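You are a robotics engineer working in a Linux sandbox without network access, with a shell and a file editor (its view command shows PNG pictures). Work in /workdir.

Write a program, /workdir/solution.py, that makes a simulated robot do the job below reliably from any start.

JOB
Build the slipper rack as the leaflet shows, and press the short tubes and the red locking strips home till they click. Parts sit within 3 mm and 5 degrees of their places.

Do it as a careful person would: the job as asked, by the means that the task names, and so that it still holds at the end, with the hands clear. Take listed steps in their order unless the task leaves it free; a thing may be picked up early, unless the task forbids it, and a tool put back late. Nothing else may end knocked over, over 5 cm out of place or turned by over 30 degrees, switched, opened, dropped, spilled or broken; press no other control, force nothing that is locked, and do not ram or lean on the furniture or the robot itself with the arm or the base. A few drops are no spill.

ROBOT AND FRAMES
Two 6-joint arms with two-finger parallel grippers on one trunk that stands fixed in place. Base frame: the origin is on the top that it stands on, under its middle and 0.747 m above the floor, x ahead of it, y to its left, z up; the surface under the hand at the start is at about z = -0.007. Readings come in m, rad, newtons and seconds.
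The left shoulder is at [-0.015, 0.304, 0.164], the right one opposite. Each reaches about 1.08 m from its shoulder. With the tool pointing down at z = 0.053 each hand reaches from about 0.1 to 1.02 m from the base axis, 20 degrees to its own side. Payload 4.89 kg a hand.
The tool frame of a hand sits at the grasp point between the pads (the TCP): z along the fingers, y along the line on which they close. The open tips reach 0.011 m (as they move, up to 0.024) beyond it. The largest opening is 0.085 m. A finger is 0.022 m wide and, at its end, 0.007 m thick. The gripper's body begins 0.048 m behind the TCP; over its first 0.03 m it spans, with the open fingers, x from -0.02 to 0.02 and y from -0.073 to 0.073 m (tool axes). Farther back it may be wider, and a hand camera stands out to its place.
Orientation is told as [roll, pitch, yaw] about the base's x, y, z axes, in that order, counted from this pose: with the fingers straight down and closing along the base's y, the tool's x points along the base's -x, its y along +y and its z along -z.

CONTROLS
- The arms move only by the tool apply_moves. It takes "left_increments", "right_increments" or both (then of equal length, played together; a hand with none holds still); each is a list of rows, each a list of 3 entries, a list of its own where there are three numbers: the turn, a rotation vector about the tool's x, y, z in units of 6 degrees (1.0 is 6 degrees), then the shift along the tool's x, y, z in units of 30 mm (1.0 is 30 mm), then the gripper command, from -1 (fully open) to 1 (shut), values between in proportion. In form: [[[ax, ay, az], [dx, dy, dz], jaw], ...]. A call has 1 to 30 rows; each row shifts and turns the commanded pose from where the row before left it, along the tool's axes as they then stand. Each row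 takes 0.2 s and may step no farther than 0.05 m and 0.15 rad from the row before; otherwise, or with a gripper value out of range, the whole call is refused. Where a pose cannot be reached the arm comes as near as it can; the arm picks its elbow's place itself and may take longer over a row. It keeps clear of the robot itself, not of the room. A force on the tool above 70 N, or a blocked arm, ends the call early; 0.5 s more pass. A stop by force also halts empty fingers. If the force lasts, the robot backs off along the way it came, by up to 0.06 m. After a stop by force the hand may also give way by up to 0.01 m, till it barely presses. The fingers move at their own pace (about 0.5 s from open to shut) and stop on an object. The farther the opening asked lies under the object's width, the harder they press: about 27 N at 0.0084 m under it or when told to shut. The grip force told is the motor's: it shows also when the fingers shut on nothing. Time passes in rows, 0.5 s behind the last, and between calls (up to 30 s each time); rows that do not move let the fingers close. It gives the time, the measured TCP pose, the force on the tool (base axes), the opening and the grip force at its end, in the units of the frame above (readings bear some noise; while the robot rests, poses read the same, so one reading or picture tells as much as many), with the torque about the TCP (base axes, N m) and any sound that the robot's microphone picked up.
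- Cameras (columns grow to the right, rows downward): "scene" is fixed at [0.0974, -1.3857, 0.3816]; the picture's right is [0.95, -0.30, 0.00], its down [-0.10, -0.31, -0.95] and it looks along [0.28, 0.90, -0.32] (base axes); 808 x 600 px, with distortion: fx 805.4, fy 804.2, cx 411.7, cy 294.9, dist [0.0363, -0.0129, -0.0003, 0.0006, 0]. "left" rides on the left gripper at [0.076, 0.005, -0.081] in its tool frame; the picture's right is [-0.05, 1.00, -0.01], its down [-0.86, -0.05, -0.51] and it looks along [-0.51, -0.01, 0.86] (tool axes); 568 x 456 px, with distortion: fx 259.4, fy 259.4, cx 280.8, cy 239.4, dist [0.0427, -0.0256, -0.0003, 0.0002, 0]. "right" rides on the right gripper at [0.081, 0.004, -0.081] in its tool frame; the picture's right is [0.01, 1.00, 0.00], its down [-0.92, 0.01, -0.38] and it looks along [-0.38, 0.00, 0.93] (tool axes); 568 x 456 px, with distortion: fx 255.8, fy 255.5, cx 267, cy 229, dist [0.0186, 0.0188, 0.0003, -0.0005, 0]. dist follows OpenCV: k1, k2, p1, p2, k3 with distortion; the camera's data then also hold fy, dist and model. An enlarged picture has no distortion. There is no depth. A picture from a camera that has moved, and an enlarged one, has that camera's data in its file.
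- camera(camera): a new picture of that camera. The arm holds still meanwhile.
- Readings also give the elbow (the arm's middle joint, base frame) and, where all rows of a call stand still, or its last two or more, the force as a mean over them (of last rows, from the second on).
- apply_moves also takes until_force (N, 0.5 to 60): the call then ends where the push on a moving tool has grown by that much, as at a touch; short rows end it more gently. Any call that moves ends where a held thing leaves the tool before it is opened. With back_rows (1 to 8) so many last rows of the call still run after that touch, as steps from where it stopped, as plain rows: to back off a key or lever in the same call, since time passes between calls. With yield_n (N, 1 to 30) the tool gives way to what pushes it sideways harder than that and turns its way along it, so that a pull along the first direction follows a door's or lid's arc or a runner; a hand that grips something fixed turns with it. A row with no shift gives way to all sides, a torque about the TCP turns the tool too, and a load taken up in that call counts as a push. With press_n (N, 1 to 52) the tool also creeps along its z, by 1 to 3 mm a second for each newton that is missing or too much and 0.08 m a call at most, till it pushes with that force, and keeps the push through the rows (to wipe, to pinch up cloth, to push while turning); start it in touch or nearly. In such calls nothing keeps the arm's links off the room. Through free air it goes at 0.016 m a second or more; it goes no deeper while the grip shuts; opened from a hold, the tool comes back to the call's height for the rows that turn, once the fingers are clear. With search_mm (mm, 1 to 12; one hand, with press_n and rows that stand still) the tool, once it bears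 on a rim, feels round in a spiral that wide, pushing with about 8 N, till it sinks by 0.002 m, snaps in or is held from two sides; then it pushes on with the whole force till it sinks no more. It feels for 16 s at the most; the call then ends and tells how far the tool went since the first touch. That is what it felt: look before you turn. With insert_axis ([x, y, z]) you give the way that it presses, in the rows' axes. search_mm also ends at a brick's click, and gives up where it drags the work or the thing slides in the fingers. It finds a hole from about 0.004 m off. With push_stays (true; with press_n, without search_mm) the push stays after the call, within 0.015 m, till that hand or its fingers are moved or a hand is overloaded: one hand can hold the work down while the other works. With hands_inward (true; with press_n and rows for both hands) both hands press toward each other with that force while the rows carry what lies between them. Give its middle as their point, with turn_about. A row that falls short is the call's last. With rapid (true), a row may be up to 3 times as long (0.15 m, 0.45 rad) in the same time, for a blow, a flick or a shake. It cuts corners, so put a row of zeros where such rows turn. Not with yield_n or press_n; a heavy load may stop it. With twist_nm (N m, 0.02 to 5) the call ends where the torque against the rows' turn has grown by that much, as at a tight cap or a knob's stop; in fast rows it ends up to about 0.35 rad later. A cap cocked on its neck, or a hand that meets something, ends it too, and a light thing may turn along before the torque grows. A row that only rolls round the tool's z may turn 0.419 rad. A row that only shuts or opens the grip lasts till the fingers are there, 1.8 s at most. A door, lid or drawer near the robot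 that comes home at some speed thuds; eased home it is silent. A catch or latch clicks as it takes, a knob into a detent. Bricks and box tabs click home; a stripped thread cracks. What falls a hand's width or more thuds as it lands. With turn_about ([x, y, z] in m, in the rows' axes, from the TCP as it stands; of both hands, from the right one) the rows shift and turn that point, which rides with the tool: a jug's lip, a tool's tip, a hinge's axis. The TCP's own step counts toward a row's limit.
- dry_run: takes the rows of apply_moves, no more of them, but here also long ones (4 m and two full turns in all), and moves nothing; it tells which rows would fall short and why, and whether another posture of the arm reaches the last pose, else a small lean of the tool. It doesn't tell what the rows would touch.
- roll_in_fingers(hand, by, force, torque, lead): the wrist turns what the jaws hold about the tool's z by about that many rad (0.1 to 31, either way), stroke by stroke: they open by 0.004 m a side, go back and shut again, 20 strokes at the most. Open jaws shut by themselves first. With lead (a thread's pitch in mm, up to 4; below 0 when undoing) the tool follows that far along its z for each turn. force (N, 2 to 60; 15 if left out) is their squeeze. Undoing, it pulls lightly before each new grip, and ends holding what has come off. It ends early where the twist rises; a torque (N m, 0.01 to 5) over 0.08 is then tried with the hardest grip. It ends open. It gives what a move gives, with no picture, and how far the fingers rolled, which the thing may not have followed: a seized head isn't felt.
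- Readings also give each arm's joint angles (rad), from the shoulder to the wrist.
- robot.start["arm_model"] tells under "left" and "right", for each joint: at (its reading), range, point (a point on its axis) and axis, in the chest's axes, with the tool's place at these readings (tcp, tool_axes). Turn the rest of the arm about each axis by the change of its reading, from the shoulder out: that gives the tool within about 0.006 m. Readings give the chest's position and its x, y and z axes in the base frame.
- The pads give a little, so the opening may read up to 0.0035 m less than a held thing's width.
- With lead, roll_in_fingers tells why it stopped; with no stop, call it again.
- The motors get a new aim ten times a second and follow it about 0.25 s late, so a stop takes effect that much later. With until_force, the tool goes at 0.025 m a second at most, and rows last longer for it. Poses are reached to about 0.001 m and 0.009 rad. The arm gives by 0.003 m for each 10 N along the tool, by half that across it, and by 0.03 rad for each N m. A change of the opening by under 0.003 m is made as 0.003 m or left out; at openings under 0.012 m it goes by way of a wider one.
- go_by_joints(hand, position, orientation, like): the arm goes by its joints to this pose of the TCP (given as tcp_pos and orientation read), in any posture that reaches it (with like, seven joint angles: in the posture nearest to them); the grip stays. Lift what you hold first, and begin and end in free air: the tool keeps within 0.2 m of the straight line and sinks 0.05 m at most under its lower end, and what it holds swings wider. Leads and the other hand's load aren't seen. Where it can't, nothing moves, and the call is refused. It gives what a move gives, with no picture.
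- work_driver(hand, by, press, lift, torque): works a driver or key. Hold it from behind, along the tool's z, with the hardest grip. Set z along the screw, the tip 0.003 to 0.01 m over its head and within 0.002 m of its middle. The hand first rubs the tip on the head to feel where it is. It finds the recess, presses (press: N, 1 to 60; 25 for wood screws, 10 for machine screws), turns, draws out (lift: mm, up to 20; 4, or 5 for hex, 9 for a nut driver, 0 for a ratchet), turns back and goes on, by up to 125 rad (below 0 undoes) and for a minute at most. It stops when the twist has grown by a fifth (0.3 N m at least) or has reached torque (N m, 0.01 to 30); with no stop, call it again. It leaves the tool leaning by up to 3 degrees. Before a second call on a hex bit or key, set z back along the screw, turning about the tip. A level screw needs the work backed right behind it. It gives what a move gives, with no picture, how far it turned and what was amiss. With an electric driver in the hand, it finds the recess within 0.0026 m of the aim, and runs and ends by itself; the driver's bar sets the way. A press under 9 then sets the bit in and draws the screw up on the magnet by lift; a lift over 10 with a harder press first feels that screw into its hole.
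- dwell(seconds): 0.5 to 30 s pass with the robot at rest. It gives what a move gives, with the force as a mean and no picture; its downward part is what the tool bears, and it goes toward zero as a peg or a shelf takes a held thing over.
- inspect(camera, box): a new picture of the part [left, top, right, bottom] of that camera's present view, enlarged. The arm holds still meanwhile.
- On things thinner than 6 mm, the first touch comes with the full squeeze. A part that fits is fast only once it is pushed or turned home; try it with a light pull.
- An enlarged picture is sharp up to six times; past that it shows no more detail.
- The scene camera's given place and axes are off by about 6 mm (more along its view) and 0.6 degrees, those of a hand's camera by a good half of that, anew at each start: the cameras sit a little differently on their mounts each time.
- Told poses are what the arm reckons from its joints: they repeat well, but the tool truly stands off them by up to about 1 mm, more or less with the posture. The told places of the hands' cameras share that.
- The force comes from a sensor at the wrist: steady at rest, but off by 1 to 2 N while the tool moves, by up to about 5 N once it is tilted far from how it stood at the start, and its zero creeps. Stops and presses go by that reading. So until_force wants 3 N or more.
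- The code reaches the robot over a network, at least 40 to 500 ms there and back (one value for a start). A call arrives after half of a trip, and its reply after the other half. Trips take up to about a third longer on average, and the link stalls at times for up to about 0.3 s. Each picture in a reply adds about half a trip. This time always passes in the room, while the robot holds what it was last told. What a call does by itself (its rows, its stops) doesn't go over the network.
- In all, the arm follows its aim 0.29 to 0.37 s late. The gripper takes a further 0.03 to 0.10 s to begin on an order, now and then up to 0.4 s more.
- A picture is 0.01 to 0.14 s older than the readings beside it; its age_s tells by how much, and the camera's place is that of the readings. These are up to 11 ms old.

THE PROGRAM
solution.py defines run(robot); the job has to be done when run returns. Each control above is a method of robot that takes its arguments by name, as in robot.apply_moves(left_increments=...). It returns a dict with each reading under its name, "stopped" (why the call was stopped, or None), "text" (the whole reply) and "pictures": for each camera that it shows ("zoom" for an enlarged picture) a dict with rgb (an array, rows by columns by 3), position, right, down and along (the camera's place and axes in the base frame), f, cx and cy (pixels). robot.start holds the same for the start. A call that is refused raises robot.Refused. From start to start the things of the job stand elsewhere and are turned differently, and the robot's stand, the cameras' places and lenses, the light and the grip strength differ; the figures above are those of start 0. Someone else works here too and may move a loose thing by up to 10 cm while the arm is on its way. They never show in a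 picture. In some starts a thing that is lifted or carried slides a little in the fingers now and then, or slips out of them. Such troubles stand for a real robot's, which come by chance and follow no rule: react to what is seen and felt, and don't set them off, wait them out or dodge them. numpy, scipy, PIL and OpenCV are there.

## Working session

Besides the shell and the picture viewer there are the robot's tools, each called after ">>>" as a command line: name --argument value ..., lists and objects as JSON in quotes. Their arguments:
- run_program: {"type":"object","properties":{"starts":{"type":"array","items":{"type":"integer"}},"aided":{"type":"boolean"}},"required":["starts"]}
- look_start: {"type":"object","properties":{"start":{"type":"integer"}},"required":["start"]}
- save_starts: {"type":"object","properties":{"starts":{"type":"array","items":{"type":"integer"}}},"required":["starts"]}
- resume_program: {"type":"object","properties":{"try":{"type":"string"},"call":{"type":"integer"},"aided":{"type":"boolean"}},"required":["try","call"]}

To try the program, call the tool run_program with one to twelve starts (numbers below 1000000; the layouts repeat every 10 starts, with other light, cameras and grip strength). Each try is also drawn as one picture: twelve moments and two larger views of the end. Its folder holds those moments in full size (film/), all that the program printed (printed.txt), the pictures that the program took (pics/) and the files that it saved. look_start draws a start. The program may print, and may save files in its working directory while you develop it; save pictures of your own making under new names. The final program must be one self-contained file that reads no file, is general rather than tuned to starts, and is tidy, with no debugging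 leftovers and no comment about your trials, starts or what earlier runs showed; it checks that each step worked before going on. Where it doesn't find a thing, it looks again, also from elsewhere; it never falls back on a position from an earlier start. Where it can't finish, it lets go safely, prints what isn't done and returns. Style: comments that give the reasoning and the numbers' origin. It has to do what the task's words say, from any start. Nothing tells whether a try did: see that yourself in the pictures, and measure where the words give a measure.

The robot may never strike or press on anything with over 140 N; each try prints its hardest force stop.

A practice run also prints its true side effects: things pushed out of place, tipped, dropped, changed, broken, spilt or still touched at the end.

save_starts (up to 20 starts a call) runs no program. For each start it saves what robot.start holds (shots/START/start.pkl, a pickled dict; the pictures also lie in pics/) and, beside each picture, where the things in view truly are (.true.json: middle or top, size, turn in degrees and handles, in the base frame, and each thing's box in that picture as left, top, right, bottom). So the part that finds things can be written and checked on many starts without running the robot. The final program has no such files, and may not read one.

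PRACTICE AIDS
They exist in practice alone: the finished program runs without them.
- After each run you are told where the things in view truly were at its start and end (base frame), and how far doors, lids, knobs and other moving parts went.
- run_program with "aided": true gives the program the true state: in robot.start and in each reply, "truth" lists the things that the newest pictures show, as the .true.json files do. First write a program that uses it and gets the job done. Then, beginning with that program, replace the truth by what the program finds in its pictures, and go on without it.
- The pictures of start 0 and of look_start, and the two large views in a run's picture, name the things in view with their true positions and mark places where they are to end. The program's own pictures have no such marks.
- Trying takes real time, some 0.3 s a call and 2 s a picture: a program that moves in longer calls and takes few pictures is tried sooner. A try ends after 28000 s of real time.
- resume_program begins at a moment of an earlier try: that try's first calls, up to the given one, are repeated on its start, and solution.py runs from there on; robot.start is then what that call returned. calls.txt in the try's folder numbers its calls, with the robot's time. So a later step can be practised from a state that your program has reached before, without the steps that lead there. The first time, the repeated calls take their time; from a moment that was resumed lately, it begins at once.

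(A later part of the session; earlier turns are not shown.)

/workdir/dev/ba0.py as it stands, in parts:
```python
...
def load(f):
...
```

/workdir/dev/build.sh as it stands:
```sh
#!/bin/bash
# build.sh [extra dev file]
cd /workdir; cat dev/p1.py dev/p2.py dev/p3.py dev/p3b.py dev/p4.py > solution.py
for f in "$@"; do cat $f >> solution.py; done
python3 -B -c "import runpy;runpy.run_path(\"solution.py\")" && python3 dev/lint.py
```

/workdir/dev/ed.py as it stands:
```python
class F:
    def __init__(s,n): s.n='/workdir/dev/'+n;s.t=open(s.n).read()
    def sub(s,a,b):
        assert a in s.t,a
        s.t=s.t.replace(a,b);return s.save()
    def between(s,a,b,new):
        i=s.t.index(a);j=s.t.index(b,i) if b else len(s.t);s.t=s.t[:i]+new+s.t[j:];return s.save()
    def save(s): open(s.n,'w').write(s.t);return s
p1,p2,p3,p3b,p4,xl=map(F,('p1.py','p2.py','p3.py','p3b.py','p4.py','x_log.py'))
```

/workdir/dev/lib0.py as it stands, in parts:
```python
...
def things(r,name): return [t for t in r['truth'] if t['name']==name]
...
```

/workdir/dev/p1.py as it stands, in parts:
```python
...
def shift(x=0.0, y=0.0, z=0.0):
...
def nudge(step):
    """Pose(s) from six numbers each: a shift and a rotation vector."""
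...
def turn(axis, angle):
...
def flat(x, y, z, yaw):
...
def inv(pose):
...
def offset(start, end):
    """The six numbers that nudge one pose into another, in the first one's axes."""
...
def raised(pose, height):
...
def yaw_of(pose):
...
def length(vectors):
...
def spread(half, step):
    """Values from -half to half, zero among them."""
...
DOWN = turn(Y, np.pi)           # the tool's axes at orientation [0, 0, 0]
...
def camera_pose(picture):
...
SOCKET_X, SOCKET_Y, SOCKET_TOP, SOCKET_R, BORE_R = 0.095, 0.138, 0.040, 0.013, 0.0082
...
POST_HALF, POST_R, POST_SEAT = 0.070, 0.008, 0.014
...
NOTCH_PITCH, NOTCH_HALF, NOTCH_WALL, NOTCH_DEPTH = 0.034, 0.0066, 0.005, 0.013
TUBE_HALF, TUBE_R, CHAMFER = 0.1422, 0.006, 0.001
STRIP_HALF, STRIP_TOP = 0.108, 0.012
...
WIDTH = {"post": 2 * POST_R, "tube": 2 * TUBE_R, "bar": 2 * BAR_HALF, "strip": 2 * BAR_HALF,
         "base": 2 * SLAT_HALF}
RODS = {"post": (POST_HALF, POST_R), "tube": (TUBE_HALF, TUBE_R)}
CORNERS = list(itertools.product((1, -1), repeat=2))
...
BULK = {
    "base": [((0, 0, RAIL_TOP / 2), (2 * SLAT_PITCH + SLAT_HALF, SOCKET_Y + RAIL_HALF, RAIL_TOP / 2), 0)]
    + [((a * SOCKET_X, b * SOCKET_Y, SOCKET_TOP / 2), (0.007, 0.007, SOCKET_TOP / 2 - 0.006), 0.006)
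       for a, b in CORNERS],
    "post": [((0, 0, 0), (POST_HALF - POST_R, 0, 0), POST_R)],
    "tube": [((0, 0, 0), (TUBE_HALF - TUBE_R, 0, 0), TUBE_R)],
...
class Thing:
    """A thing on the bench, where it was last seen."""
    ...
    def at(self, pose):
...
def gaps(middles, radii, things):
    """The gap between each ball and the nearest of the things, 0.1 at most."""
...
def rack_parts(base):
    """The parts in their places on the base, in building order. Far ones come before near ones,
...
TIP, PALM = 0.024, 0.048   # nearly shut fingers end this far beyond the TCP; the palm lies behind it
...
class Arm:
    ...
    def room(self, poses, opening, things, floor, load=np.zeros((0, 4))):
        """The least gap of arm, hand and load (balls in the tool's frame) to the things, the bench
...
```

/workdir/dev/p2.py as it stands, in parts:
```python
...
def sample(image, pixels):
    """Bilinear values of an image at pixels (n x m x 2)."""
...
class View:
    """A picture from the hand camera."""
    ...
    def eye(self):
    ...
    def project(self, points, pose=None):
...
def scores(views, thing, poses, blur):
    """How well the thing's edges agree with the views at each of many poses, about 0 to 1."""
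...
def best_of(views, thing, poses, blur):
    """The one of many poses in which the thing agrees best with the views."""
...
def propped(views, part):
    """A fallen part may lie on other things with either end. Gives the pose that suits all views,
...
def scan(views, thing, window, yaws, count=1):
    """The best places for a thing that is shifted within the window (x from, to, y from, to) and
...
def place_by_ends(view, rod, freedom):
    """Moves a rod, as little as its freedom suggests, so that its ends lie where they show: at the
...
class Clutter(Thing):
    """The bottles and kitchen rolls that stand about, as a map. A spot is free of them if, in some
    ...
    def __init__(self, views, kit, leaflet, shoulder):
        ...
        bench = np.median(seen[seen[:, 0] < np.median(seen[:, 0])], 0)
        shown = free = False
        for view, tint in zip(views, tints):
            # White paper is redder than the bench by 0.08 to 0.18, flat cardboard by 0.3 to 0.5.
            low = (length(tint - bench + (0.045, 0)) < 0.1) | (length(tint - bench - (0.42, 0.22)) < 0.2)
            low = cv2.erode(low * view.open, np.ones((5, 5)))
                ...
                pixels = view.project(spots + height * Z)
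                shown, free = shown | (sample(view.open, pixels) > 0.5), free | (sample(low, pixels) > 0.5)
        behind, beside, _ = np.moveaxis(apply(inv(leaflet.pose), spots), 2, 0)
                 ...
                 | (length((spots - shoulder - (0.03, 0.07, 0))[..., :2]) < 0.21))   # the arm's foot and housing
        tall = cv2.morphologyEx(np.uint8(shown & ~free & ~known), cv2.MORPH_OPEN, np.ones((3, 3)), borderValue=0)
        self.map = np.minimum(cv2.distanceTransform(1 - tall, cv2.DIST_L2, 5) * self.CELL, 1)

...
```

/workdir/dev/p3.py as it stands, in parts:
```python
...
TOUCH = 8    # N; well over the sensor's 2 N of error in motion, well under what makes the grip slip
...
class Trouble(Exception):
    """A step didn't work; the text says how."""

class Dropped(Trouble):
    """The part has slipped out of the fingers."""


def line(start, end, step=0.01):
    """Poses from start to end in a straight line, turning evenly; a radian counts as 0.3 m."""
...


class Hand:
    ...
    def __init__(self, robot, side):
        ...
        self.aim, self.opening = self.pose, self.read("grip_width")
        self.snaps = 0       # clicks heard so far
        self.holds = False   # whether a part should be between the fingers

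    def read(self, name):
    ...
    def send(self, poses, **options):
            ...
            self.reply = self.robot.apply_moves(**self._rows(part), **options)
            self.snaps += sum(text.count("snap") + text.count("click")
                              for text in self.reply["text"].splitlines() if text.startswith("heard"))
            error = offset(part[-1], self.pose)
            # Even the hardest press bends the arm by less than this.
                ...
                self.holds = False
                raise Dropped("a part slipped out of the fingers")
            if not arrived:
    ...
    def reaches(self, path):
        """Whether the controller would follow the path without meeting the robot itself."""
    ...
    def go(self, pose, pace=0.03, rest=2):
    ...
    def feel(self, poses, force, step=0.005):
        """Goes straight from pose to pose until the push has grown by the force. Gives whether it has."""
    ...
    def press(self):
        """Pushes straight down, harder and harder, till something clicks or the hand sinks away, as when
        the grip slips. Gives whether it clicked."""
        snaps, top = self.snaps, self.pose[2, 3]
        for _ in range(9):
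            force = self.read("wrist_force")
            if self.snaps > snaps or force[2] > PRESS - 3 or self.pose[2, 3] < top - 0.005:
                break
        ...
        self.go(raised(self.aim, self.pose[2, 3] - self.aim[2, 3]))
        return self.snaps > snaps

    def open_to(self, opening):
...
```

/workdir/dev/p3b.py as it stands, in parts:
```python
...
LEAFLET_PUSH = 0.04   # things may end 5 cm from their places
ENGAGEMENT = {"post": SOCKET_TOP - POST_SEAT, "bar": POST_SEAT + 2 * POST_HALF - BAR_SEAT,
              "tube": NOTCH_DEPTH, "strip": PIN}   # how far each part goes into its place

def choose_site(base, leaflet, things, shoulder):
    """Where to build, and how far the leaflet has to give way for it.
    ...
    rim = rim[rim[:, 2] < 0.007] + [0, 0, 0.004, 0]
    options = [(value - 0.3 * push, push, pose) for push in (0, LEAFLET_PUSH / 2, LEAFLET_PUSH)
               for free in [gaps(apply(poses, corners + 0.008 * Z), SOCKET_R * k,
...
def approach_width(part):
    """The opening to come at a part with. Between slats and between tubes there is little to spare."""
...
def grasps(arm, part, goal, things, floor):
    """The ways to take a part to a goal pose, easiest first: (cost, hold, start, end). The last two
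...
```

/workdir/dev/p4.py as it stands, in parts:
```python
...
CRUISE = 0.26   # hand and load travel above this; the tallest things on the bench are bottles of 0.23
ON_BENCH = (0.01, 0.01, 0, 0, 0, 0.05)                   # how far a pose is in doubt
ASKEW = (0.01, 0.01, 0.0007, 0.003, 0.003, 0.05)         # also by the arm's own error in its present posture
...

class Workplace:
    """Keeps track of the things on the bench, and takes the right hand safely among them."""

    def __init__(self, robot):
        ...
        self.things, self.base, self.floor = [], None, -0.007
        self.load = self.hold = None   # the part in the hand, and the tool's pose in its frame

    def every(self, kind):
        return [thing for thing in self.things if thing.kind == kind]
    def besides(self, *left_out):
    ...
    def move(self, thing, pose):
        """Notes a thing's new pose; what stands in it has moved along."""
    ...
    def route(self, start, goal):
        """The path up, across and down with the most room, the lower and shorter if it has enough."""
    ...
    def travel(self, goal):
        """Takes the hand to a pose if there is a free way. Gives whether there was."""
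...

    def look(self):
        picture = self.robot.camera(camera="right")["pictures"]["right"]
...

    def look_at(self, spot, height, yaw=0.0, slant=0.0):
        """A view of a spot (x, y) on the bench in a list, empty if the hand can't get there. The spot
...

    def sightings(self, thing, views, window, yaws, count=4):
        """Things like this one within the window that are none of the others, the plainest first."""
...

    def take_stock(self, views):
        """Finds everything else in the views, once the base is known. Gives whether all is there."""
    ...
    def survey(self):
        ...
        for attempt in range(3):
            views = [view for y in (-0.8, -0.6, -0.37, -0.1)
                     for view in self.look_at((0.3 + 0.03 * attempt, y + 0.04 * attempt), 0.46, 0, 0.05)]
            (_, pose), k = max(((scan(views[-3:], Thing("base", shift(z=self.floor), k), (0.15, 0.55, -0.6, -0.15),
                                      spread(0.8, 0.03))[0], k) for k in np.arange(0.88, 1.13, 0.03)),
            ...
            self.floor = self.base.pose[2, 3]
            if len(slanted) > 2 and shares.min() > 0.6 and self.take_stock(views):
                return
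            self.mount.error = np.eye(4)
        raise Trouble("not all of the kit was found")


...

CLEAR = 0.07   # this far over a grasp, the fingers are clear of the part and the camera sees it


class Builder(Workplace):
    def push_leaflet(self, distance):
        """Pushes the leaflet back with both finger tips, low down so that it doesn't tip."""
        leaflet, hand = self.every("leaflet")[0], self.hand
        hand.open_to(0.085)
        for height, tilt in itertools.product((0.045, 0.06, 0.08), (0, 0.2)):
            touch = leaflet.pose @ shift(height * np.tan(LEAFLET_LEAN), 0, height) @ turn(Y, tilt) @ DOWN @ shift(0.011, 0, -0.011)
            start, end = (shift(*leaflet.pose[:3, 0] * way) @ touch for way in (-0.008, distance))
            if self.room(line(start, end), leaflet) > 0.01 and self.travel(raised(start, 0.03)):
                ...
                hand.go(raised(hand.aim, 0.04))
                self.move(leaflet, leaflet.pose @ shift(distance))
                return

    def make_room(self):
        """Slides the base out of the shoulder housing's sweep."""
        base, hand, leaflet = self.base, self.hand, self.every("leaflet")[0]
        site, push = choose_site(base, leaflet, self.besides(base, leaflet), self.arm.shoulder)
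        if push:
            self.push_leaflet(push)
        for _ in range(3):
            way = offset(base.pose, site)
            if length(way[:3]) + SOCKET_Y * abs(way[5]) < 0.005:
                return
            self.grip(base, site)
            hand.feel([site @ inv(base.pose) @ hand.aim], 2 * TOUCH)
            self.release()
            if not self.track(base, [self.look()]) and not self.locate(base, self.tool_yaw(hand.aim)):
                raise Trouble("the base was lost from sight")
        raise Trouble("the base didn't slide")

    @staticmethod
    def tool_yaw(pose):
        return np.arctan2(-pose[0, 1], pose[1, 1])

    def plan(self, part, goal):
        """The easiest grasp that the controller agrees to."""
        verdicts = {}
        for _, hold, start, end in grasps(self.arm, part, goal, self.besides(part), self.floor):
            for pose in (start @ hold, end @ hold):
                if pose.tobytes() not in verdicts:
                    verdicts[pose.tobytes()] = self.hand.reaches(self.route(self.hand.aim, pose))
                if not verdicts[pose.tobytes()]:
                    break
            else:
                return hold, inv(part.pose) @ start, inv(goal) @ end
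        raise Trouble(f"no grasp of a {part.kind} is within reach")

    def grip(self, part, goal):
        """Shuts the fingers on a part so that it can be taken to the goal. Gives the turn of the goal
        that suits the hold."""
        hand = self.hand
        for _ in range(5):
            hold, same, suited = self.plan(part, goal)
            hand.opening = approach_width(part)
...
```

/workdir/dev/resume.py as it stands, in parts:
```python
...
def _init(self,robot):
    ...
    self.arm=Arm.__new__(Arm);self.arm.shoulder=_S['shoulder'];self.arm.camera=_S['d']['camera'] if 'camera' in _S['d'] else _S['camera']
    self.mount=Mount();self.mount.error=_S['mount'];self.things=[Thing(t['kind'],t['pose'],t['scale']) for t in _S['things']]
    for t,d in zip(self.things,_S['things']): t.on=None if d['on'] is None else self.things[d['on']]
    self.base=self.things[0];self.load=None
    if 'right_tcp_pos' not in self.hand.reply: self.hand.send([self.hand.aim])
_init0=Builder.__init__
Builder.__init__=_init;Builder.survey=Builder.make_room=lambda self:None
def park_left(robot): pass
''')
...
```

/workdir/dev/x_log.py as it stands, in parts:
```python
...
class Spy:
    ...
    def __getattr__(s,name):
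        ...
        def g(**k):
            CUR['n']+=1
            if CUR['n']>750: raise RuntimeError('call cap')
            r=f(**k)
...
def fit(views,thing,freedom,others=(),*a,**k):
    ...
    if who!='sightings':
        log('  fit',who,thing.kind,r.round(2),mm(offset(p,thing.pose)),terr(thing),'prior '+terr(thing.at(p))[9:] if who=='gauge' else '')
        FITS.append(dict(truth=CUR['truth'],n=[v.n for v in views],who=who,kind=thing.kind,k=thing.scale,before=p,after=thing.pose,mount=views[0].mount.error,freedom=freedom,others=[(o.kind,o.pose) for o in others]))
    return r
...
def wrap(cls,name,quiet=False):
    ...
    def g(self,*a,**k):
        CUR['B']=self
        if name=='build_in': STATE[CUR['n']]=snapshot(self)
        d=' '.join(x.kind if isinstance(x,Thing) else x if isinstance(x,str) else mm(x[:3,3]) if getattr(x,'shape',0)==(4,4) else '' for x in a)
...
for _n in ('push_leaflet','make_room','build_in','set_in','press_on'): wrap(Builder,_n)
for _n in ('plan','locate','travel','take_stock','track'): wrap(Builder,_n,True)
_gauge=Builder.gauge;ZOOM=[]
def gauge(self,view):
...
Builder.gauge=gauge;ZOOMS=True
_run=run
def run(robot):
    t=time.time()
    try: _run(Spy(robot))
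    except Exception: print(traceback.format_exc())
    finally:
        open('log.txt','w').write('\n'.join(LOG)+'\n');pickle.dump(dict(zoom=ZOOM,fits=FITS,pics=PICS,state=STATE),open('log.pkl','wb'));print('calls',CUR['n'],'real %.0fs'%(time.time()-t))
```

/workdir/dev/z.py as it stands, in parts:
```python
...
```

View /workdir/tmp/a.png

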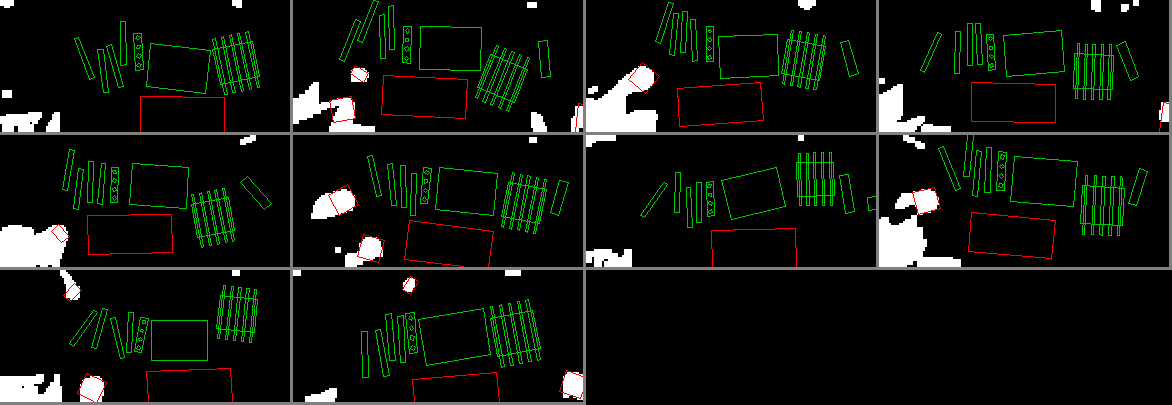

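```bash
cd /workdir; cat > tmp/e.py <<'E'
exec(open('/workdir/dev/ed.py').read())
p2.sub("shown = free = False","shown, free = 0, False")
p2.sub("shown | (sample(view.open, pixels) > 0.5)","shown + sample(view.open, pixels)")
p2.sub("np.uint8(shown & ~free & ~known)","np.uint8((shown > 3) & ~free & ~known)")
p2.sub("(0.42, 0.22)","(0.39, 0.19)").sub("cardboard by 0.3 to 0.5","cardboard by 0.27 to 0.45")
p4.between('''ON_BENCH = ''','''\n\nclass Workplace''','''
# How far each of the six coordinates of a pose is in doubt.
ON_BENCH = (0.01, 0.01, 0, 0, 0, 0.05)
ASKEW = (0.01, 0.01, 0.0007, 0.003, 0.003, 0.05)       # also by the arm's own error in its present posture
FALLEN = (0.01, 0.01, 0.004, 0.05, 0.05, 0.05)
IN_HAND = (0.005, 0.0005, 0.005, 0.002, 0.05, 0.003)   # the pads leave a part free in their plane only
ENDWISE = (0.005, 0.0005, 0.0003, 0, 0.002, 0.003)     # one view of a level tube doesn't tell its height
IN_RACK = (0.002, 0.002, 0.002, 0.02, 0.02, 0.02)
''')
p4.sub('''        self.load = self.hold = None   # the part in the hand, and the tool's pose in its frame
''','''        self.load = self.hold = None   # the part in the hand, and the tool's pose in its frame
        self.picked_from = None        # that part's pose before it was lifted
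''')
p4.between('''    def look(self)''','''    def look_at''','''    def view_of(self, picture):
        return View(picture, camera_pose(picture) @ inv(self.arm.camera), self.hand.read("grip_width"), self.mount)

    def look(self):
        return self.view_of(self.robot.camera(camera="right")["pictures"]["right"])

    def enlarged(self, view, points):
        """A sharper view of that part of the present view in which the points lie."""
        pixels, size = view.project(points), np.array(view.light.shape[::-1])
        half = size * min(((np.ptp(pixels, axis=0) + 60) / size).max(), 1) / 2
        middle = np.clip((pixels.min(0) + pixels.max(0)) / 2, half, size - half)
        box = [int(value) for value in (*middle - half, *middle + half)]
        return self.view_of(self.robot.inspect(camera="right", box=box)["pictures"]["zoom"])

''')
p4.between('''    def sightings(''','''    def take_stock''','''    def sightings(self, thing, views, window, yaws, count):
        """Things like this one on the bench within the window that are none of the others, the plainest first."""
        found = []
        for _, pose in scan(views, thing, window, yaws, count):
            trial = thing.at(pose)
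            share = fit(views, trial, ON_BENCH, (), (0.008, 0.005, 0.003, 0.002, 0.001)).max()
            if share > 0.6:
                found.append((share + scores(views, trial, trial.pose[None], 0)[0], trial))
        known = [other for other in self.every(thing.kind) if other is not thing]
        fresh = []
        for _, trial in sorted(found, key=lambda pair: -pair[0]):
            if gaps(trial.pose[None, :3, 3], 0, known + fresh)[0] > 0.004:
                fresh.append(trial)
        return fresh

    def find_part(self, part, views, window, guesses):
        """Finds a part at one of the guessed poses, or lying any way within the window. Gives whether it did."""
        others = [thing for thing in self.besides(part) if thing.kind != "clutter"]
        solid = [thing for thing in others if (part.kind, thing.kind) != ("tube", "rest")]
        lying = part.at(shift(z=self.floor + RODS.get(part.kind, (0, 0))[1] * part.scale))
        trials = [part.at(pose) for pose in guesses]
        for _, pose in scan(views[:1], lying, window, spread(np.pi if part.kind == "bar" else 1.6, 0.02), 24):
            trial = part.at(propped(views, part.at(pose)))
            # Slats, rails and the other parts have the same straight edges.
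            if np.median(gaps(np.linspace(*trial.ends(), 9), 0, solid)) > 0.003:
                trials.append(trial)
        marks = [fit(views, trial, FALLEN, others, (0.004, 0.003, 0.002, 0.001)).mean()
                 + scores(views, trial, trial.pose[None], 0)[0] for trial in trials]
        if max(marks, default=0) < 1.05:
            return False
        part.pose, part.on = trials[np.argmax(marks)].pose, None
        if np.abs(part.ends() - lying.ends())[:, 2].max() < 0.005:
            part.pose = flat(*part.pose[:2, 3], 0, yaw_of(part.pose)) @ lying.pose
        return True

    def find(self, thing, views, window, guesses=()):
        if thing.kind in ENGAGEMENT:
            return self.find_part(thing, views, window, guesses or [thing.pose])
        found = self.sightings(thing, views, window, spread(0.8, 0.025), 4)
        if found:
            self.move(thing, found[0].pose)
        return self.track(thing, views)

    def locate(self, thing, guesses=()):
        """Looks for a thing that isn't where it was, from three sides and then farther afield: someone
        may have moved it by 10 cm, or it has fallen and rolled. Its neighbours may have been knocked."""
        for step in ((0, 0), (-0.1, 0.25), (-0.1, -0.25), (0.15, 0.1), (0.15, -0.1), (-0.18, 0), (0, 0.5), (0, -0.5)):
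            x, y = np.clip(thing.pose[:2, 3] + step, (0.12, -1.05), (0.5, 0.2))
            half = 0.14 + length(thing.ends()[0] - thing.pose[:3, 3])
            corners = np.array([(x + a * half, y + b * half, self.floor) for a, b in CORNERS])
            views = [self.enlarged(view, corners) for aside in ((0.04, 0), (0.16, 0.13), (0.16, -0.13))
                     for view in self.look_at(np.add((x, y), aside), 0.46)]
            if len(views) < 2:
                continue
            window = (x - 0.18, x + 0.18, y - 0.18, y + 0.18)
            for other in self.besides(thing, self.load):
                if (not other.on and other.kind in BULK and length(other.pose[:2, 3] - (x, y)) < 0.16
                        and not self.track(other, views)):
                    self.find(other, views, window)
            if self.find(thing, views, window, guesses):
                return
        raise Trouble(f"a {thing.kind} was not found")

''')
p4.sub('''            views = [view for y in (-0.8, -0.6, -0.37, -0.1)
                     for view in self.look_at((0.3 + 0.03 * attempt, y + 0.04 * attempt), 0.46, 0, 0.05)]
''','''            views = [view for y, yaw in ((-0.98, -1.57), (-0.8, 0), (-0.6, 0), (-0.37, 0), (-0.1, 0))
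                     for view in self.look_at((0.3 + 0.03 * attempt, y + 0.04 * attempt), 0.46, yaw, 0.05)]
''')
p4.sub('''and self.take_stock(views):
                return
''','''and self.take_stock(views):
                leaflet = self.every("leaflet")[0]
                self.things.append(Clutter(views + slanted, self.besides(leaflet), leaflet, self.arm.shoulder))
                return
''')
p4.sub('''class Builder(Workplace):
''','''class Builder(Workplace):
    """Builds the rack, and takes up a step again if it didn't work."""

    def __init__(self, robot):
        super().__init__(robot)
        self.site, self.leeway = None, LEAFLET_PUSH   # where to build, and how far the leaflet may still go

''')
p4.sub('''                self.move(leaflet, leaflet.pose @ shift(distance))
                return
''','''                self.move(leaflet, leaflet.pose @ shift(distance))
                self.leeway -= distance
                return
        self.leeway = 0
        raise Trouble("the leaflet is out of reach")
''')
p4.between('''    def make_room''','''def park_left''','''    def make_room(self):
        """Slides the base out of the shoulder housing's sweep."""
        base, hand, leaflet = self.base, self.hand, self.every("leaflet")[0]
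        for _ in range(4):
            loose = [thing for thing in self.besides(base, leaflet) if thing.on is not base]
            site, push = choose_site(base, leaflet, self.leeway, loose, self.arm.shoulder)
            if push:
                self.push_leaflet(push)
            if length(base.ends() - base.at(site).ends()).max() > 0.004:
                self.grip(base, site)
                hand.feel([site @ inv(base.pose) @ hand.aim], 2 * TOUCH)
                self.release()
                if not self.track(base, [self.look()]):
                    self.locate(base)
            if length(base.ends() - base.at(site).ends()).max() < 0.005:
                self.site = site
                return
        raise Trouble("the base didn't slide")

    def plan(self, part, goal):
        """The easiest grasp that the controller agrees to: the hold, and the turns of part and goal that suit it."""
        verdicts = {}
        for _, hold, start, end in grasps(self.arm, part, goal, self.besides(part), self.floor)[:40]:
            for pose in (start @ hold, end @ hold):
                if pose.tobytes() not in verdicts:
                    verdicts[pose.tobytes()] = self.hand.reaches(self.route(self.hand.aim, pose))
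                if not verdicts[pose.tobytes()]:
                    break
            else:
                return hold, inv(part.pose) @ start, inv(goal) @ end
        raise Trouble(f"no grasp of a {part.kind} is within reach")

    def grip(self, part, goal):
        """Shuts the fingers on a part so that it can be taken to the goal. Gives the turn of the goal
        that suits the hold."""
        hand = self.hand
        hold, same, suited = self.plan(part, goal)
        hand.opening = approach_width(part)
        above = raised(part.pose @ same @ hold, CLEAR)
        if not self.travel(above):
            raise Trouble(f"there is no way to a {part.kind}")
        view = self.look()
        sought = part.on or part   # steel shows faint edges, so a tube is placed by the stand that it is in
        if self.track(sought, [view]):
            grasp, sought = part.pose @ same @ hold @ inv(view.tool) @ hand.aim, part
            if (not hand.feel([raised(grasp, CLEAR - 0.008), grasp], TOUCH)
                    and abs(hand.open_to(0) - WIDTH[part.kind] * part.scale) < 0.004):
                part.pose, part.on = part.pose @ same, None
                # The pads centre and align the part, but leave it as it lay within their plane.
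                self.hold = hold @ nudge(offset(part.pose @ hold, hand.pose) * [1, 0, 1, 0, 1, 0])
                self.load, self.picked_from, hand.holds = part, part.pose, True
                return suited
            hand.open_to(approach_width(part))
            hand.go(above)
        self.locate(sought)
        raise Trouble(f"a {part.kind} was not where it had been")

    def release(self):
        hand, part = self.hand, self.load
        self.move(part, hand.pose @ inv(self.hold))
        self.load, hand.holds = None, False
        hand.open_to(approach_width(part))
        hand.go(raised(hand.aim, CLEAR), 0.02)

    def free_hand(self):
        """After a step that went wrong: puts the part back where it came from, or finds where it fell."""
        part, hand = self.load, self.hand
        if part and hand.holds:
            hand.go(raised(hand.aim, 0.03 * (part is not self.base)), 0.015)
            self.travel(raised(self.picked_from @ self.hold, 0.04 * (part is not self.base)))
            hand.feel([raised(hand.aim, self.floor - hand.aim[2, 3])], TOUCH)
            self.release()
        elif part:
            self.load, part.pose = None, hand.pose @ inv(self.hold)
            part.pose[2, 3] = self.floor - 0.2   # in nothing's way till it is found
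            places = [place.pose for place in rack_parts(self.base) if place.kind == part.kind]
            built = sum(thing.on is self.base for thing in self.every(part.kind))
            self.locate(part, [self.picked_from] + places[built:])

    def gauge(self, part, view):
        """Measures a part that is, or just was, in the fingers, in which it may have slid."""
        if part.kind in RODS:
            ends = sorted(part.ends(), key=lambda end: length(end - view.eye))
            freedom, span = (IN_HAND, 1) if part.kind == "post" else (ENDWISE, 0.17)
            view = self.enlarged(view, ends[0] + np.outer((-0.04, span), ends[1] - ends[0]))
            for _ in range(2):
                place_by_ends(view, part, freedom)
                share = fit([view], part, freedom, (), (0.002, 0.0015, 0.001, 0.0005))[0]
        else:
            slides = list(itertools.product(spread(0.016, 0.002), [0], spread(0.012, 0.002), [0], spread(0.2, 0.04), [0]))
            slid = part.at(best_of([view], part, part.pose @ nudge(slides), 2.0))
            share, slid_share = (fit([view], trial, IN_HAND)[0] for trial in (part, slid))
            if slid_share > share:
                part.pose, share = slid.pose, slid_share
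        return share > 0.5

    def height_over(self, goal):
        """How far the hand is above where it would be with its load at the goal."""
        return (self.hand.pose - goal @ self.hold)[2, 3]

    def lower_tube(self, goal, grip):
        """A long tube has under 1 mm of play at each end. So its far end goes in first, a little short
        of the notch's wall; then it is drawn toward that wall till the near end drops in too."""
        hand, k = self.hand, self.load.scale
        goal = goal @ (roll := turn(X, -np.arctan2(goal[2, 1], goal[2, 2])))
        grip, lift = inv(roll) @ grip, NOTCH_DEPTH * k + 0.002
        slanted = shift(z=lift / 2) @ turn(Y, lift / (2 * TUBE_HALF * k))
        path = [goal @ shift(-0.003, 0, lift) @ slanted @ grip, goal @ shift(-0.003) @ slanted @ grip]
        for inward in np.arange(0, 0.005, 0.001):
            hand.feel(path + [goal @ shift(inward) @ slanted @ grip, goal @ shift(inward, 0, -0.005) @ grip],
                      TOUCH, 0.003)
            if self.height_over(goal @ inv(roll)) < SEATED:
                return
            hand.go(raised(hand.aim, 0.004), rest=0)
            path = []

    def set_in(self, slot):
        """Lowers the load into its place, told in the base's frame."""
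        part, hand, base = self.load, self.hand, self.base
        engagement = ENGAGEMENT[part.kind] * part.scale
        for attempt in range(7):
            if not self.travel(raised(base.pose @ slot @ self.hold, engagement + HOVER)):
                raise Trouble(f"there is no way to the place of a {part.kind}")
            view = self.look()
            part.pose = view.tool @ inv(self.hold)
            if self.gauge(part, view):
                self.hold = inv(part.pose) @ view.tool
            part.pose = view.tool @ inv(self.hold)
            if not self.track(base, [view]):
                self.locate(base)
                continue
            goal, grip = base.pose @ slot, inv(part.pose) @ hand.aim
            error = offset(part.pose, raised(goal, engagement + HOVER))
            if length(error[:3]) + 0.1 * length(error[3:]) > 0.007 + 0.001 * attempt:
                continue
            if part.kind == "tube":
                self.lower_tube(goal, grip)
            else:
                hand.feel([raised(goal, height) @ grip for height in (engagement + 0.01, -0.006)], TOUCH, 0.003)
            if self.height_over(goal) < SEATED:
                return
            hand.go(raised(goal, engagement + 0.01) @ grip, 0.01, 0)
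        raise Trouble(f"a {part.kind} didn't go in")

    def check_seat(self, part, slot):
        """Looks at a part that has been let go: it has to lie in its place."""
        base, view = self.base, self.look()
        self.track(base, [view])
        place = part.at(base.pose @ slot)
        part.pose = place.pose
        if part.kind == "tube":   # an end that is 2 mm out leaves the other lying on the notch's wall
            fits = not self.gauge(part, view) or abs(offset(place.pose, part.pose)[0]) < 0.0023
        else:
            fits = self.track(part, [view], IN_RACK) and length(part.ends() - place.ends()).max() < SEATED
        if not fits:
            raise Trouble(f"a {part.kind} doesn't lie in its place")

    def press_on(self, spot):
        """Presses on a spot with the tips of the shut fingers."""
        hand = self.hand
        yaw = np.arctan2(-hand.aim[0, 1], hand.aim[1, 1])
        hand.open_to(0)
        for tilt, spin in itertools.product((0, 0.2, -0.2, 0.4, -0.4), sorted(spread(np.pi, np.pi / 8), key=abs)):
            touch = flat(*spot, yaw + spin) @ DOWN @ turn(Y, tilt) @ shift(z=-TIP)
            if self.room([raised(touch, 0.01)]) > 0 and self.travel(raised(touch, 0.02)):
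                hand.feel([raised(touch, -0.005)], TOUCH, 0.003)
                hand.press()
                hand.go(raised(touch, 0.04))
                return

    def build_in(self, part, slot):
        """Takes a part to its place, told in the base's frame, and presses it home if it has to click."""
        hand, base = self.hand, self.base
        slot = slot @ self.grip(part, base.pose @ slot)
        hand.go(raised(hand.aim, 0.045), 0.015, rest=0)
        snaps = hand.snaps
        self.set_in(slot)
        if part.kind == "post" and hand.snaps == snaps:   # the grip passes on 25 to 30 N before it slips
            hand.press()
        self.release()
        if part.kind != "post" and hand.snaps == snaps:
            self.check_seat(part, slot)
        part.pose = base.pose @ slot
        if part.kind in ("post", "strip"):
            top = part.pose[:3, 3] + (POST_HALF if part.kind == "post" else STRIP_TOP) * part.scale * Z
            for along in (0, 0) if part.kind == "post" else (0, SOCKET_X, -SOCKET_X, 0):
                if hand.snaps == snaps:
                    self.press_on(top + along * part.scale * part.pose[:3, 0])
            if hand.snaps == snaps:
                raise Trouble(f"a {part.kind} didn't click")
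        part.on = base

    def open_places(self):
        """The places that no part is built into yet, in building order and in the base's frame."""
        return rack_parts(self.base.at(np.eye(4)))[sum(thing.on is self.base for thing in self.things):]

    def build(self):
        self.survey()
        for place in self.open_places():
            tried = []
            for tries_left in range(6, -1, -1):
                try:
                    self.free_hand()
                    if self.site is None or length(offset(self.site, self.base.pose)[:3]) > 0.015:
                        self.make_room()
                    # A stray part comes first, as it may be in the way; one that failed twice, last.
                    part = min((thing for thing in self.every(place.kind) if thing.on is not self.base),
                               key=lambda thing: (tried.count(thing) // 2, thing not in tried, bool(thing.on)))
                    tried.append(part)
                    self.build_in(part, place.pose)
                    break
                except Trouble as trouble:
                    if not tries_left:
                        raise
                    print(f"Trying again: {trouble}.")


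''')
p3b.sub("def choose_site(base, leaflet, things, shoulder):","def choose_site(base, leaflet, leeway, things, shoulder):")
p3b.sub("for push in (0, LEAFLET_PUSH / 2, LEAFLET_PUSH)","for push in (0, leeway / 2, leeway)")
xl.between("_gauge=Builder.gauge","_run=run",'''_ho=Builder.height_over
def ho(self,g):
    r=_ho(self,g);log('  over',self.load.kind,mm(r));return r
Builder.height_over=ho
_gauge=Builder.gauge
def gauge(self,part,view):
    p=part.pose;QUIET.append(1);r=_gauge(self,part,view);QUIET.pop()
    log('  gauge' if self.load else '  seat',part.kind,r,FITS[-1]['share'].round(2),mm(offset(p,part.pose)),terr(part));return r
Builder.gauge=gauge
_fp=Builder.find_part
def fp(self,part,views,window,guesses):
    i=len(FITS);QUIET.append(1);FINDS.append(dict(n=[v.n for v in views],window=window,guesses=guesses,part=self.things.index(part),state=snapshot(self),truth=CUR['truth']));r=_fp(self,part,views,window,guesses);QUIET.pop()
    c=sorted([(f['share'].mean()+scores(views,part,f['after'][None],0)[0],f['share'].mean(),mm(f['after'][:3,3]),terr(part.at(f['after']))) for f in FITS[i:]],reverse=True)[:3]
    log('  find',part.kind,r,' | '.join('%.2f (%.2f) %s %s'%x for x in c));return r
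Builder.find_part=fp
_print=print
def print(*a): _print(CUR['n'],*a);log('PRINT',*a)
''')
xl.sub("dict(zoom=ZOOM,","dict(finds=FINDS,").sub("LOG=[];","LOG=[];QUIET=[];FINDS=[];")
xl.sub("        log('  fit',who,","        if not QUIET: log('  fit',who,").sub("dict(truth=CUR['truth'],n=","dict(share=r,n=")
xl.sub("        if name=='build_in': STATE[CUR['n']]=snapshot(self)","        if name in('build_in','free_hand'): STATE[CUR['n']]=snapshot(self)")
xl.sub("'take_stock','track')","'take_stock','track','free_hand')").sub("CUR['n']>750","CUR['n']>900")
t=open('/workdir/dev/resume.py').read()
t=t.replace("self.things=[Thing(t['kind'],t['pose'],t['scale']) for t in _S['things']]","self.things=[object.__new__(Clutter if t['kind']=='clutter' else Thing) for t in _S['things']]")
t=t.replace("_S['things']): t.on=None","_S['things']): t.__dict__.update(d);t.on=None").replace("self.load=None","self.load=None if _S['load'] is None else self.things[_S['load']]")
t=t.replace("Builder.survey=Builder.make_room=","Builder.survey=")
open('/workdir/dev/resume.py','w').write(t)
E
python3 tmp/e.py; dev/build.sh dev/x_log.py
cat > tmp/a.py <<'E'
exec(open('/workdir/dev/z.py').read())
v=zooms('015_start26')[0];L=pickle.load(open('/workdir/runs/015_start26/log.pkl','rb'));c=L['state'][44]['camera']
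print(offset(v.tool@c,v.told),v.centre)
E
python3 tmp/a.py
```

```text
UNDEFINED {'SEATED', 'HOVER'}
NO ATTR {'TOP', 'append', 'CELL'}
lines 1412 long [96, 489, 601, 655, 810, 970, 1111, 1169, 1270]
[ 0. -0.  0. -0. -0.  0.] [289.3  62.8]
```

```bash
cd /workdir; cat > tmp/e.py <<'E'
exec(open('/workdir/dev/ed.py').read())
p3.between('''class Dropped''','''def line(''','''class Missing(Exception):
    """A thing can't be found from anywhere, so it is no use to try again."""


''')
p3.sub('raise Dropped(','raise Trouble(')
p3.sub('''        self.snaps = 0       # clicks heard so far
        self.holds = False   #''','''        self.clicked = False   # whether the part that is being built in has been heard to click home
        self.holds = False     #''')
p3.sub('''            self.snaps += sum(text.count("snap") + text.count("click")
                              for text in self.reply["text"].splitlines() if text.startswith("heard"))
''','''            self.clicked |= any(text.startswith("heard") and ("snap" in text or "click" in text)
                                for text in self.reply["text"].splitlines())
''')
p3.sub('''        the grip slips. Gives whether it clicked."""
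        snaps, top = self.snaps, self.pose[2, 3]''','''        the grip slips. Then it takes the push off."""
        top = self.pose[2, 3]''').sub("if self.snaps > snaps or","if self.clicked or").sub('''        return self.snaps > snaps
''','')
p4.sub('''CLEAR = 0.07   # this far over a grasp, the fingers are clear of the part and the camera sees it
''','''CLEAR = 0.07      # this far over a grasp, the fingers are clear of the part and the camera sees it
HOVER = 0.018     # this far over the mouth of its place, a part is clear of it even if it has slid
SEATED = 0.0035   # a part that has missed its place lies at least 6 mm too high, the pins' height
''')
p4.sub('raise Trouble(f"a {thing.kind} was not found")','raise Missing(f"a {thing.kind} was not found")')
p4.sub('raise Trouble("not all of the kit was found")','raise Missing("not all of the kit was found")')
p4.sub('''        if part and hand.holds:
            hand.go(raised(hand.aim, 0.03 * (part is not self.base)), 0.015)
            self.travel(raised(self.picked_from @ self.hold, 0.04 * (part is not self.base)))
            hand.feel([raised(hand.aim, self.floor - hand.aim[2, 3])], TOUCH)
            self.release()
''','''        if part and (part is self.base or hand.clicked):
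            self.release()
        elif part and hand.holds:
            hand.go(raised(hand.aim, 0.03), 0.015)
            self.travel(raised(self.picked_from @ self.hold, 0.04))
            hand.feel([raised(hand.aim, self.floor - hand.aim[2, 3])], TOUCH)
            self.release()
''')
p4.sub('''            if self.height_over(goal) < SEATED:
                return
            hand.go(raised(goal''','''            if hand.clicked or self.height_over(goal) < SEATED:
                return
            hand.go(raised(goal''')
p4.between('''        slot = slot @ self.grip(part, base.pose @ slot)''','''    def open_places''','''        if not hand.clicked:
            slot = slot @ self.grip(part, base.pose @ slot)
            hand.go(raised(hand.aim, 0.045), 0.015, rest=0)
            self.set_in(slot)
            if part.kind == "post":   # the grip passes on 25 to 30 N before it slips
                hand.press()
            self.release()
        if not hand.clicked and part.kind != "post":
            self.check_seat(part, slot)
        part.pose = base.pose @ slot
        if part.kind in ("post", "strip"):
            top = part.pose[:3, 3] + (POST_HALF if part.kind == "post" else STRIP_TOP) * part.scale * Z
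            for along in (0, 0) if part.kind == "post" else (0, SOCKET_X, -SOCKET_X, 0):
                if not hand.clicked:
                    self.press_on(top + along * part.scale * part.pose[:3, 0])
            if not hand.clicked:
                raise Trouble(f"a {part.kind} didn't click")
        part.on, hand.clicked = base, False

''')
p4.sub('''key=lambda thing: (tried.count(thing) // 2, thing not in tried, bool(thing.on)))
''','''key=lambda thing: (tried.count(thing) // 3, thing not in tried, bool(thing.on)))
''').sub("one that failed twice, last","one that failed thrice, last")
p4.sub("except Trouble as trouble:\n                    if not","except (Trouble, self.robot.Refused) as trouble:\n                    if not")
p4.sub('''                    print(f"Trying again: {trouble}.")
''','''                    print(f"Trying again: {trouble}.")

    def stand_clear(self):
        if self.hand.holds:
            self.free_hand()
        self.hand.go(raised(self.hand.aim, max(0.36 - self.hand.aim[2, 3], 0)))
''')
p4.between('def run(robot):',None,'''def run(robot):
    builder = Builder(robot)
    for steps in ((lambda: park_left(robot), builder.build), (builder.stand_clear,)):
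        try:
            for step in steps:
                step()
        except (Trouble, Missing, robot.Refused) as trouble:
            print(f"Giving up: {trouble}.")
    missing = [place.kind for place in builder.open_places()] if builder.base else ["all parts"]
    print(f"Not built in: {', '.join(missing)}." if missing else "The rack is built.")
''')
E
python3 tmp/e.py; dev/build.sh dev/x_log.py
```

```text
NO ATTR {'CELL', 'append', 'TOP'}
lines 1424 long [96, 489, 601, 655, 810, 969, 1110, 1170, 1273]
```

>>> run_program --starts '[27,22]' --aided true

```text
start 27: the program ran to its end; ended at 693 s after 291 calls; force stops 0; side effects: none; picture: runs/016_start27/film.png
truly, at the start (base frame, m): slipper rack base middle [0.318, -0.366, 0.014], turned -76.0 degrees; side bar middle [0.363, -0.641, 0.014], turned -90.0 degrees; side bar middle [0.389, -0.689, 0.014], turned -88.0 degrees; long tube middle [0.245, 0.02, 0.012], turned -179.0 degrees; long tube middle [0.245, -0.019, 0.012], turned -179.0 degrees; long tube middle [0.246, -0.059, 0.012], turned -179.0 degrees; long tube middle [0.247, -0.097, 0.012], turned -179.0 degrees; long tube middle [0.248, -0.136, 0.012], turned -179.0 degrees; short tube middle [0.281, -0.587, 0.065], turned -9.0 degrees; short tube middle [0.324, -0.585, 0.065], turned 167.0 degrees; short tube middle [0.366, -0.583, 0.065], turned -26.0 degrees; short tube middle [0.409, -0.582, 0.065], turned 24.0 degrees; locking strip middle [0.314, -0.747, 0.001], turned -91.0 degrees; locking strip middle [0.35, -0.866, 0.001], turned -125.0 degrees; brown mailer left inner wall middle [0.235, -0.976, -0.003], turned to 0.0 degrees (shut 90.0, open 0.0); brown mailer left wall top middle [0.23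, -1.01, -0.003], turned to 0.0 degrees (shut 90.0, open 0.0)
truly, at the end (base frame, m): slipper rack base middle [0.355, -0.343, 0.014], turned -76.0 degrees; side bar middle [0.386, -0.468, 0.14], turned 104.0 degrees; side bar middle [0.325, -0.219, 0.14], turned -76.0 degrees; long tube middle [0.294, -0.358, 0.147], turned -76.0 degrees; long tube middle [0.325, -0.351, 0.147], turned -76.0 degrees; long tube middle [0.356, -0.343, 0.147], turned -76.0 degrees; long tube middle [0.386, -0.336, 0.147], turned -76.0 degrees; long tube middle [0.417, -0.328, 0.147], turned -76.0 degrees; short tube middle [0.411, -0.198, 0.073], turned -155.0 degrees; short tube middle [0.471, -0.447, 0.073], turned 21.0 degrees; short tube middle [0.24, -0.24, 0.073], turned -173.0 degrees; short tube middle [0.3, -0.489, 0.073], turned -123.0 degrees; locking strip middle [0.386, -0.468, 0.159], turned 104.0 degrees; locking strip middle [0.325, -0.219, 0.159], turned 104.0 degrees; tube holder middle [0.345, -0.584, 0.007], turned -88.0 degrees; leaflet middle [0.594, -0.366, 0.128], turned -89.0 degrees
truly, parts that move: brown mailer left inner wall turns from 90 (shut) to 0 (open) degrees: 0 at the start, 0 to 0 on the way, 0 at the end; brown mailer left wall top turns from 90 (shut) to 0 (open) degrees: 0 at the start, 0 to 0 on the way, 0 at the end; brown mailer left back ear turns from 90 (shut) to 0 (open) degrees: 0 at the start, 0 to 0 on the way, 0 at the end
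291 The rack is built.
291 calls 291 real 646s

start 22: the program ran to its end; ended at 586 s after 250 calls; force stops 0; side effects: none; picture: runs/016_start22/film.png
truly, at the start (base frame, m): slipper rack base middle [0.267, -0.418, 0.013], turned -91.0 degrees; side bar middle [0.163, -0.712, 0.013], turned -88.0 degrees; side bar middle [0.208, -0.758, 0.013], turned -88.0 degrees; long tube middle [0.449, -0.08, 0.011], turned 158.0 degrees; long tube middle [0.433, -0.119, 0.011], turned 158.0 degrees; long tube middle [0.417, -0.158, 0.011], turned 158.0 degrees; long tube middle [0.401, -0.197, 0.011], turned 158.0 degrees; long tube middle [0.385, -0.235, 0.011], turned 158.0 degrees; short tube middle [0.179, -0.633, 0.068], turned -136.0 degrees; short tube middle [0.225, -0.634, 0.068], turned 174.0 degrees; short tube middle [0.271, -0.636, 0.068], turned -141.0 degrees; short tube middle [0.317, -0.637, 0.068], turned 144.0 degrees; locking strip middle [0.13, -0.831, -0.001], turned -112.0 degrees; locking strip middle [0.226, -0.921, -0.001], turned -112.0 degrees; washing-up liquid middle [0.394, -0.872, 0.106], turned -123.0 degrees; shoe cleaner spray middle [0.621, 0.013, 0.106], turned 6.0 degrees
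truly, at the end (base frame, m): slipper rack base middle [0.352, -0.446, 0.013], turned -95.0 degrees; side bar middle [0.341, -0.583, 0.15], turned 85.0 degrees; side bar middle [0.365, -0.308, 0.15], turned -95.0 degrees; long tube middle [0.319, -0.443, 0.157], turned 85.0 degrees; long tube middle [0.353, -0.446, 0.157], turned 85.0 degrees; long tube middle [0.386, -0.448, 0.157], turned -95.0 degrees; long tube middle [0.4, -0.197, 0.011], turned 158.0 degrees; long tube middle [0.42, -0.452, 0.157], turned -95.0 degrees; short tube middle [0.459, -0.316, 0.078], turned 76.0 degrees; short tube middle [0.435, -0.592, 0.078], turned 53.0 degrees; short tube middle [0.27, -0.3, 0.078], turned 53.0 degrees; short tube middle [0.246, -0.575, 0.078], turned 73.0 degrees; locking strip middle [0.13, -0.831, -0.001], turned -112.0 degrees; locking strip middle [0.226, -0.921, -0.001], turned -112.0 degrees; leaflet middle [0.55, -0.551, 0.126], turned -93.0 degrees; leaflet middle [0.661, 0.421, 0.126], turned -96.0 degrees
187 Trying again: a part slipped out of the fingers.
197 Trying again: the arm was stopped on its way (stopped in row 5 (right hand): the arm was blocked; the commanded pose is now the measured one).
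197 Trying again: no grasp of a tube is within reach.
197 Trying again: no grasp of a tube is within reach.
215 Trying again: no grasp of a tube is within reach.
215 Trying again: no grasp of a tube is within reach.
215 Trying again: no grasp of a tube is within reach.
232 Trying again: no grasp of a tube is within reach.
232 Trying again: no grasp of a tube is within reach.
232 Trying again: no grasp of a tube is within reach.
249 Trying again: no grasp of a tube is within reach.
249 Trying again: no grasp of a tube is within reach.
249 Trying again: no grasp of a tube is within reach.
249 Trying again: no grasp of a tube is within reach.
249 Trying again: no grasp of a tube is within reach.
249 Trying again: no grasp of a tube is within reach.
249 Giving up: no grasp of a tube is within reach.
250 Not built in: tube, strip, strip.
250 calls 250 real 545s
```

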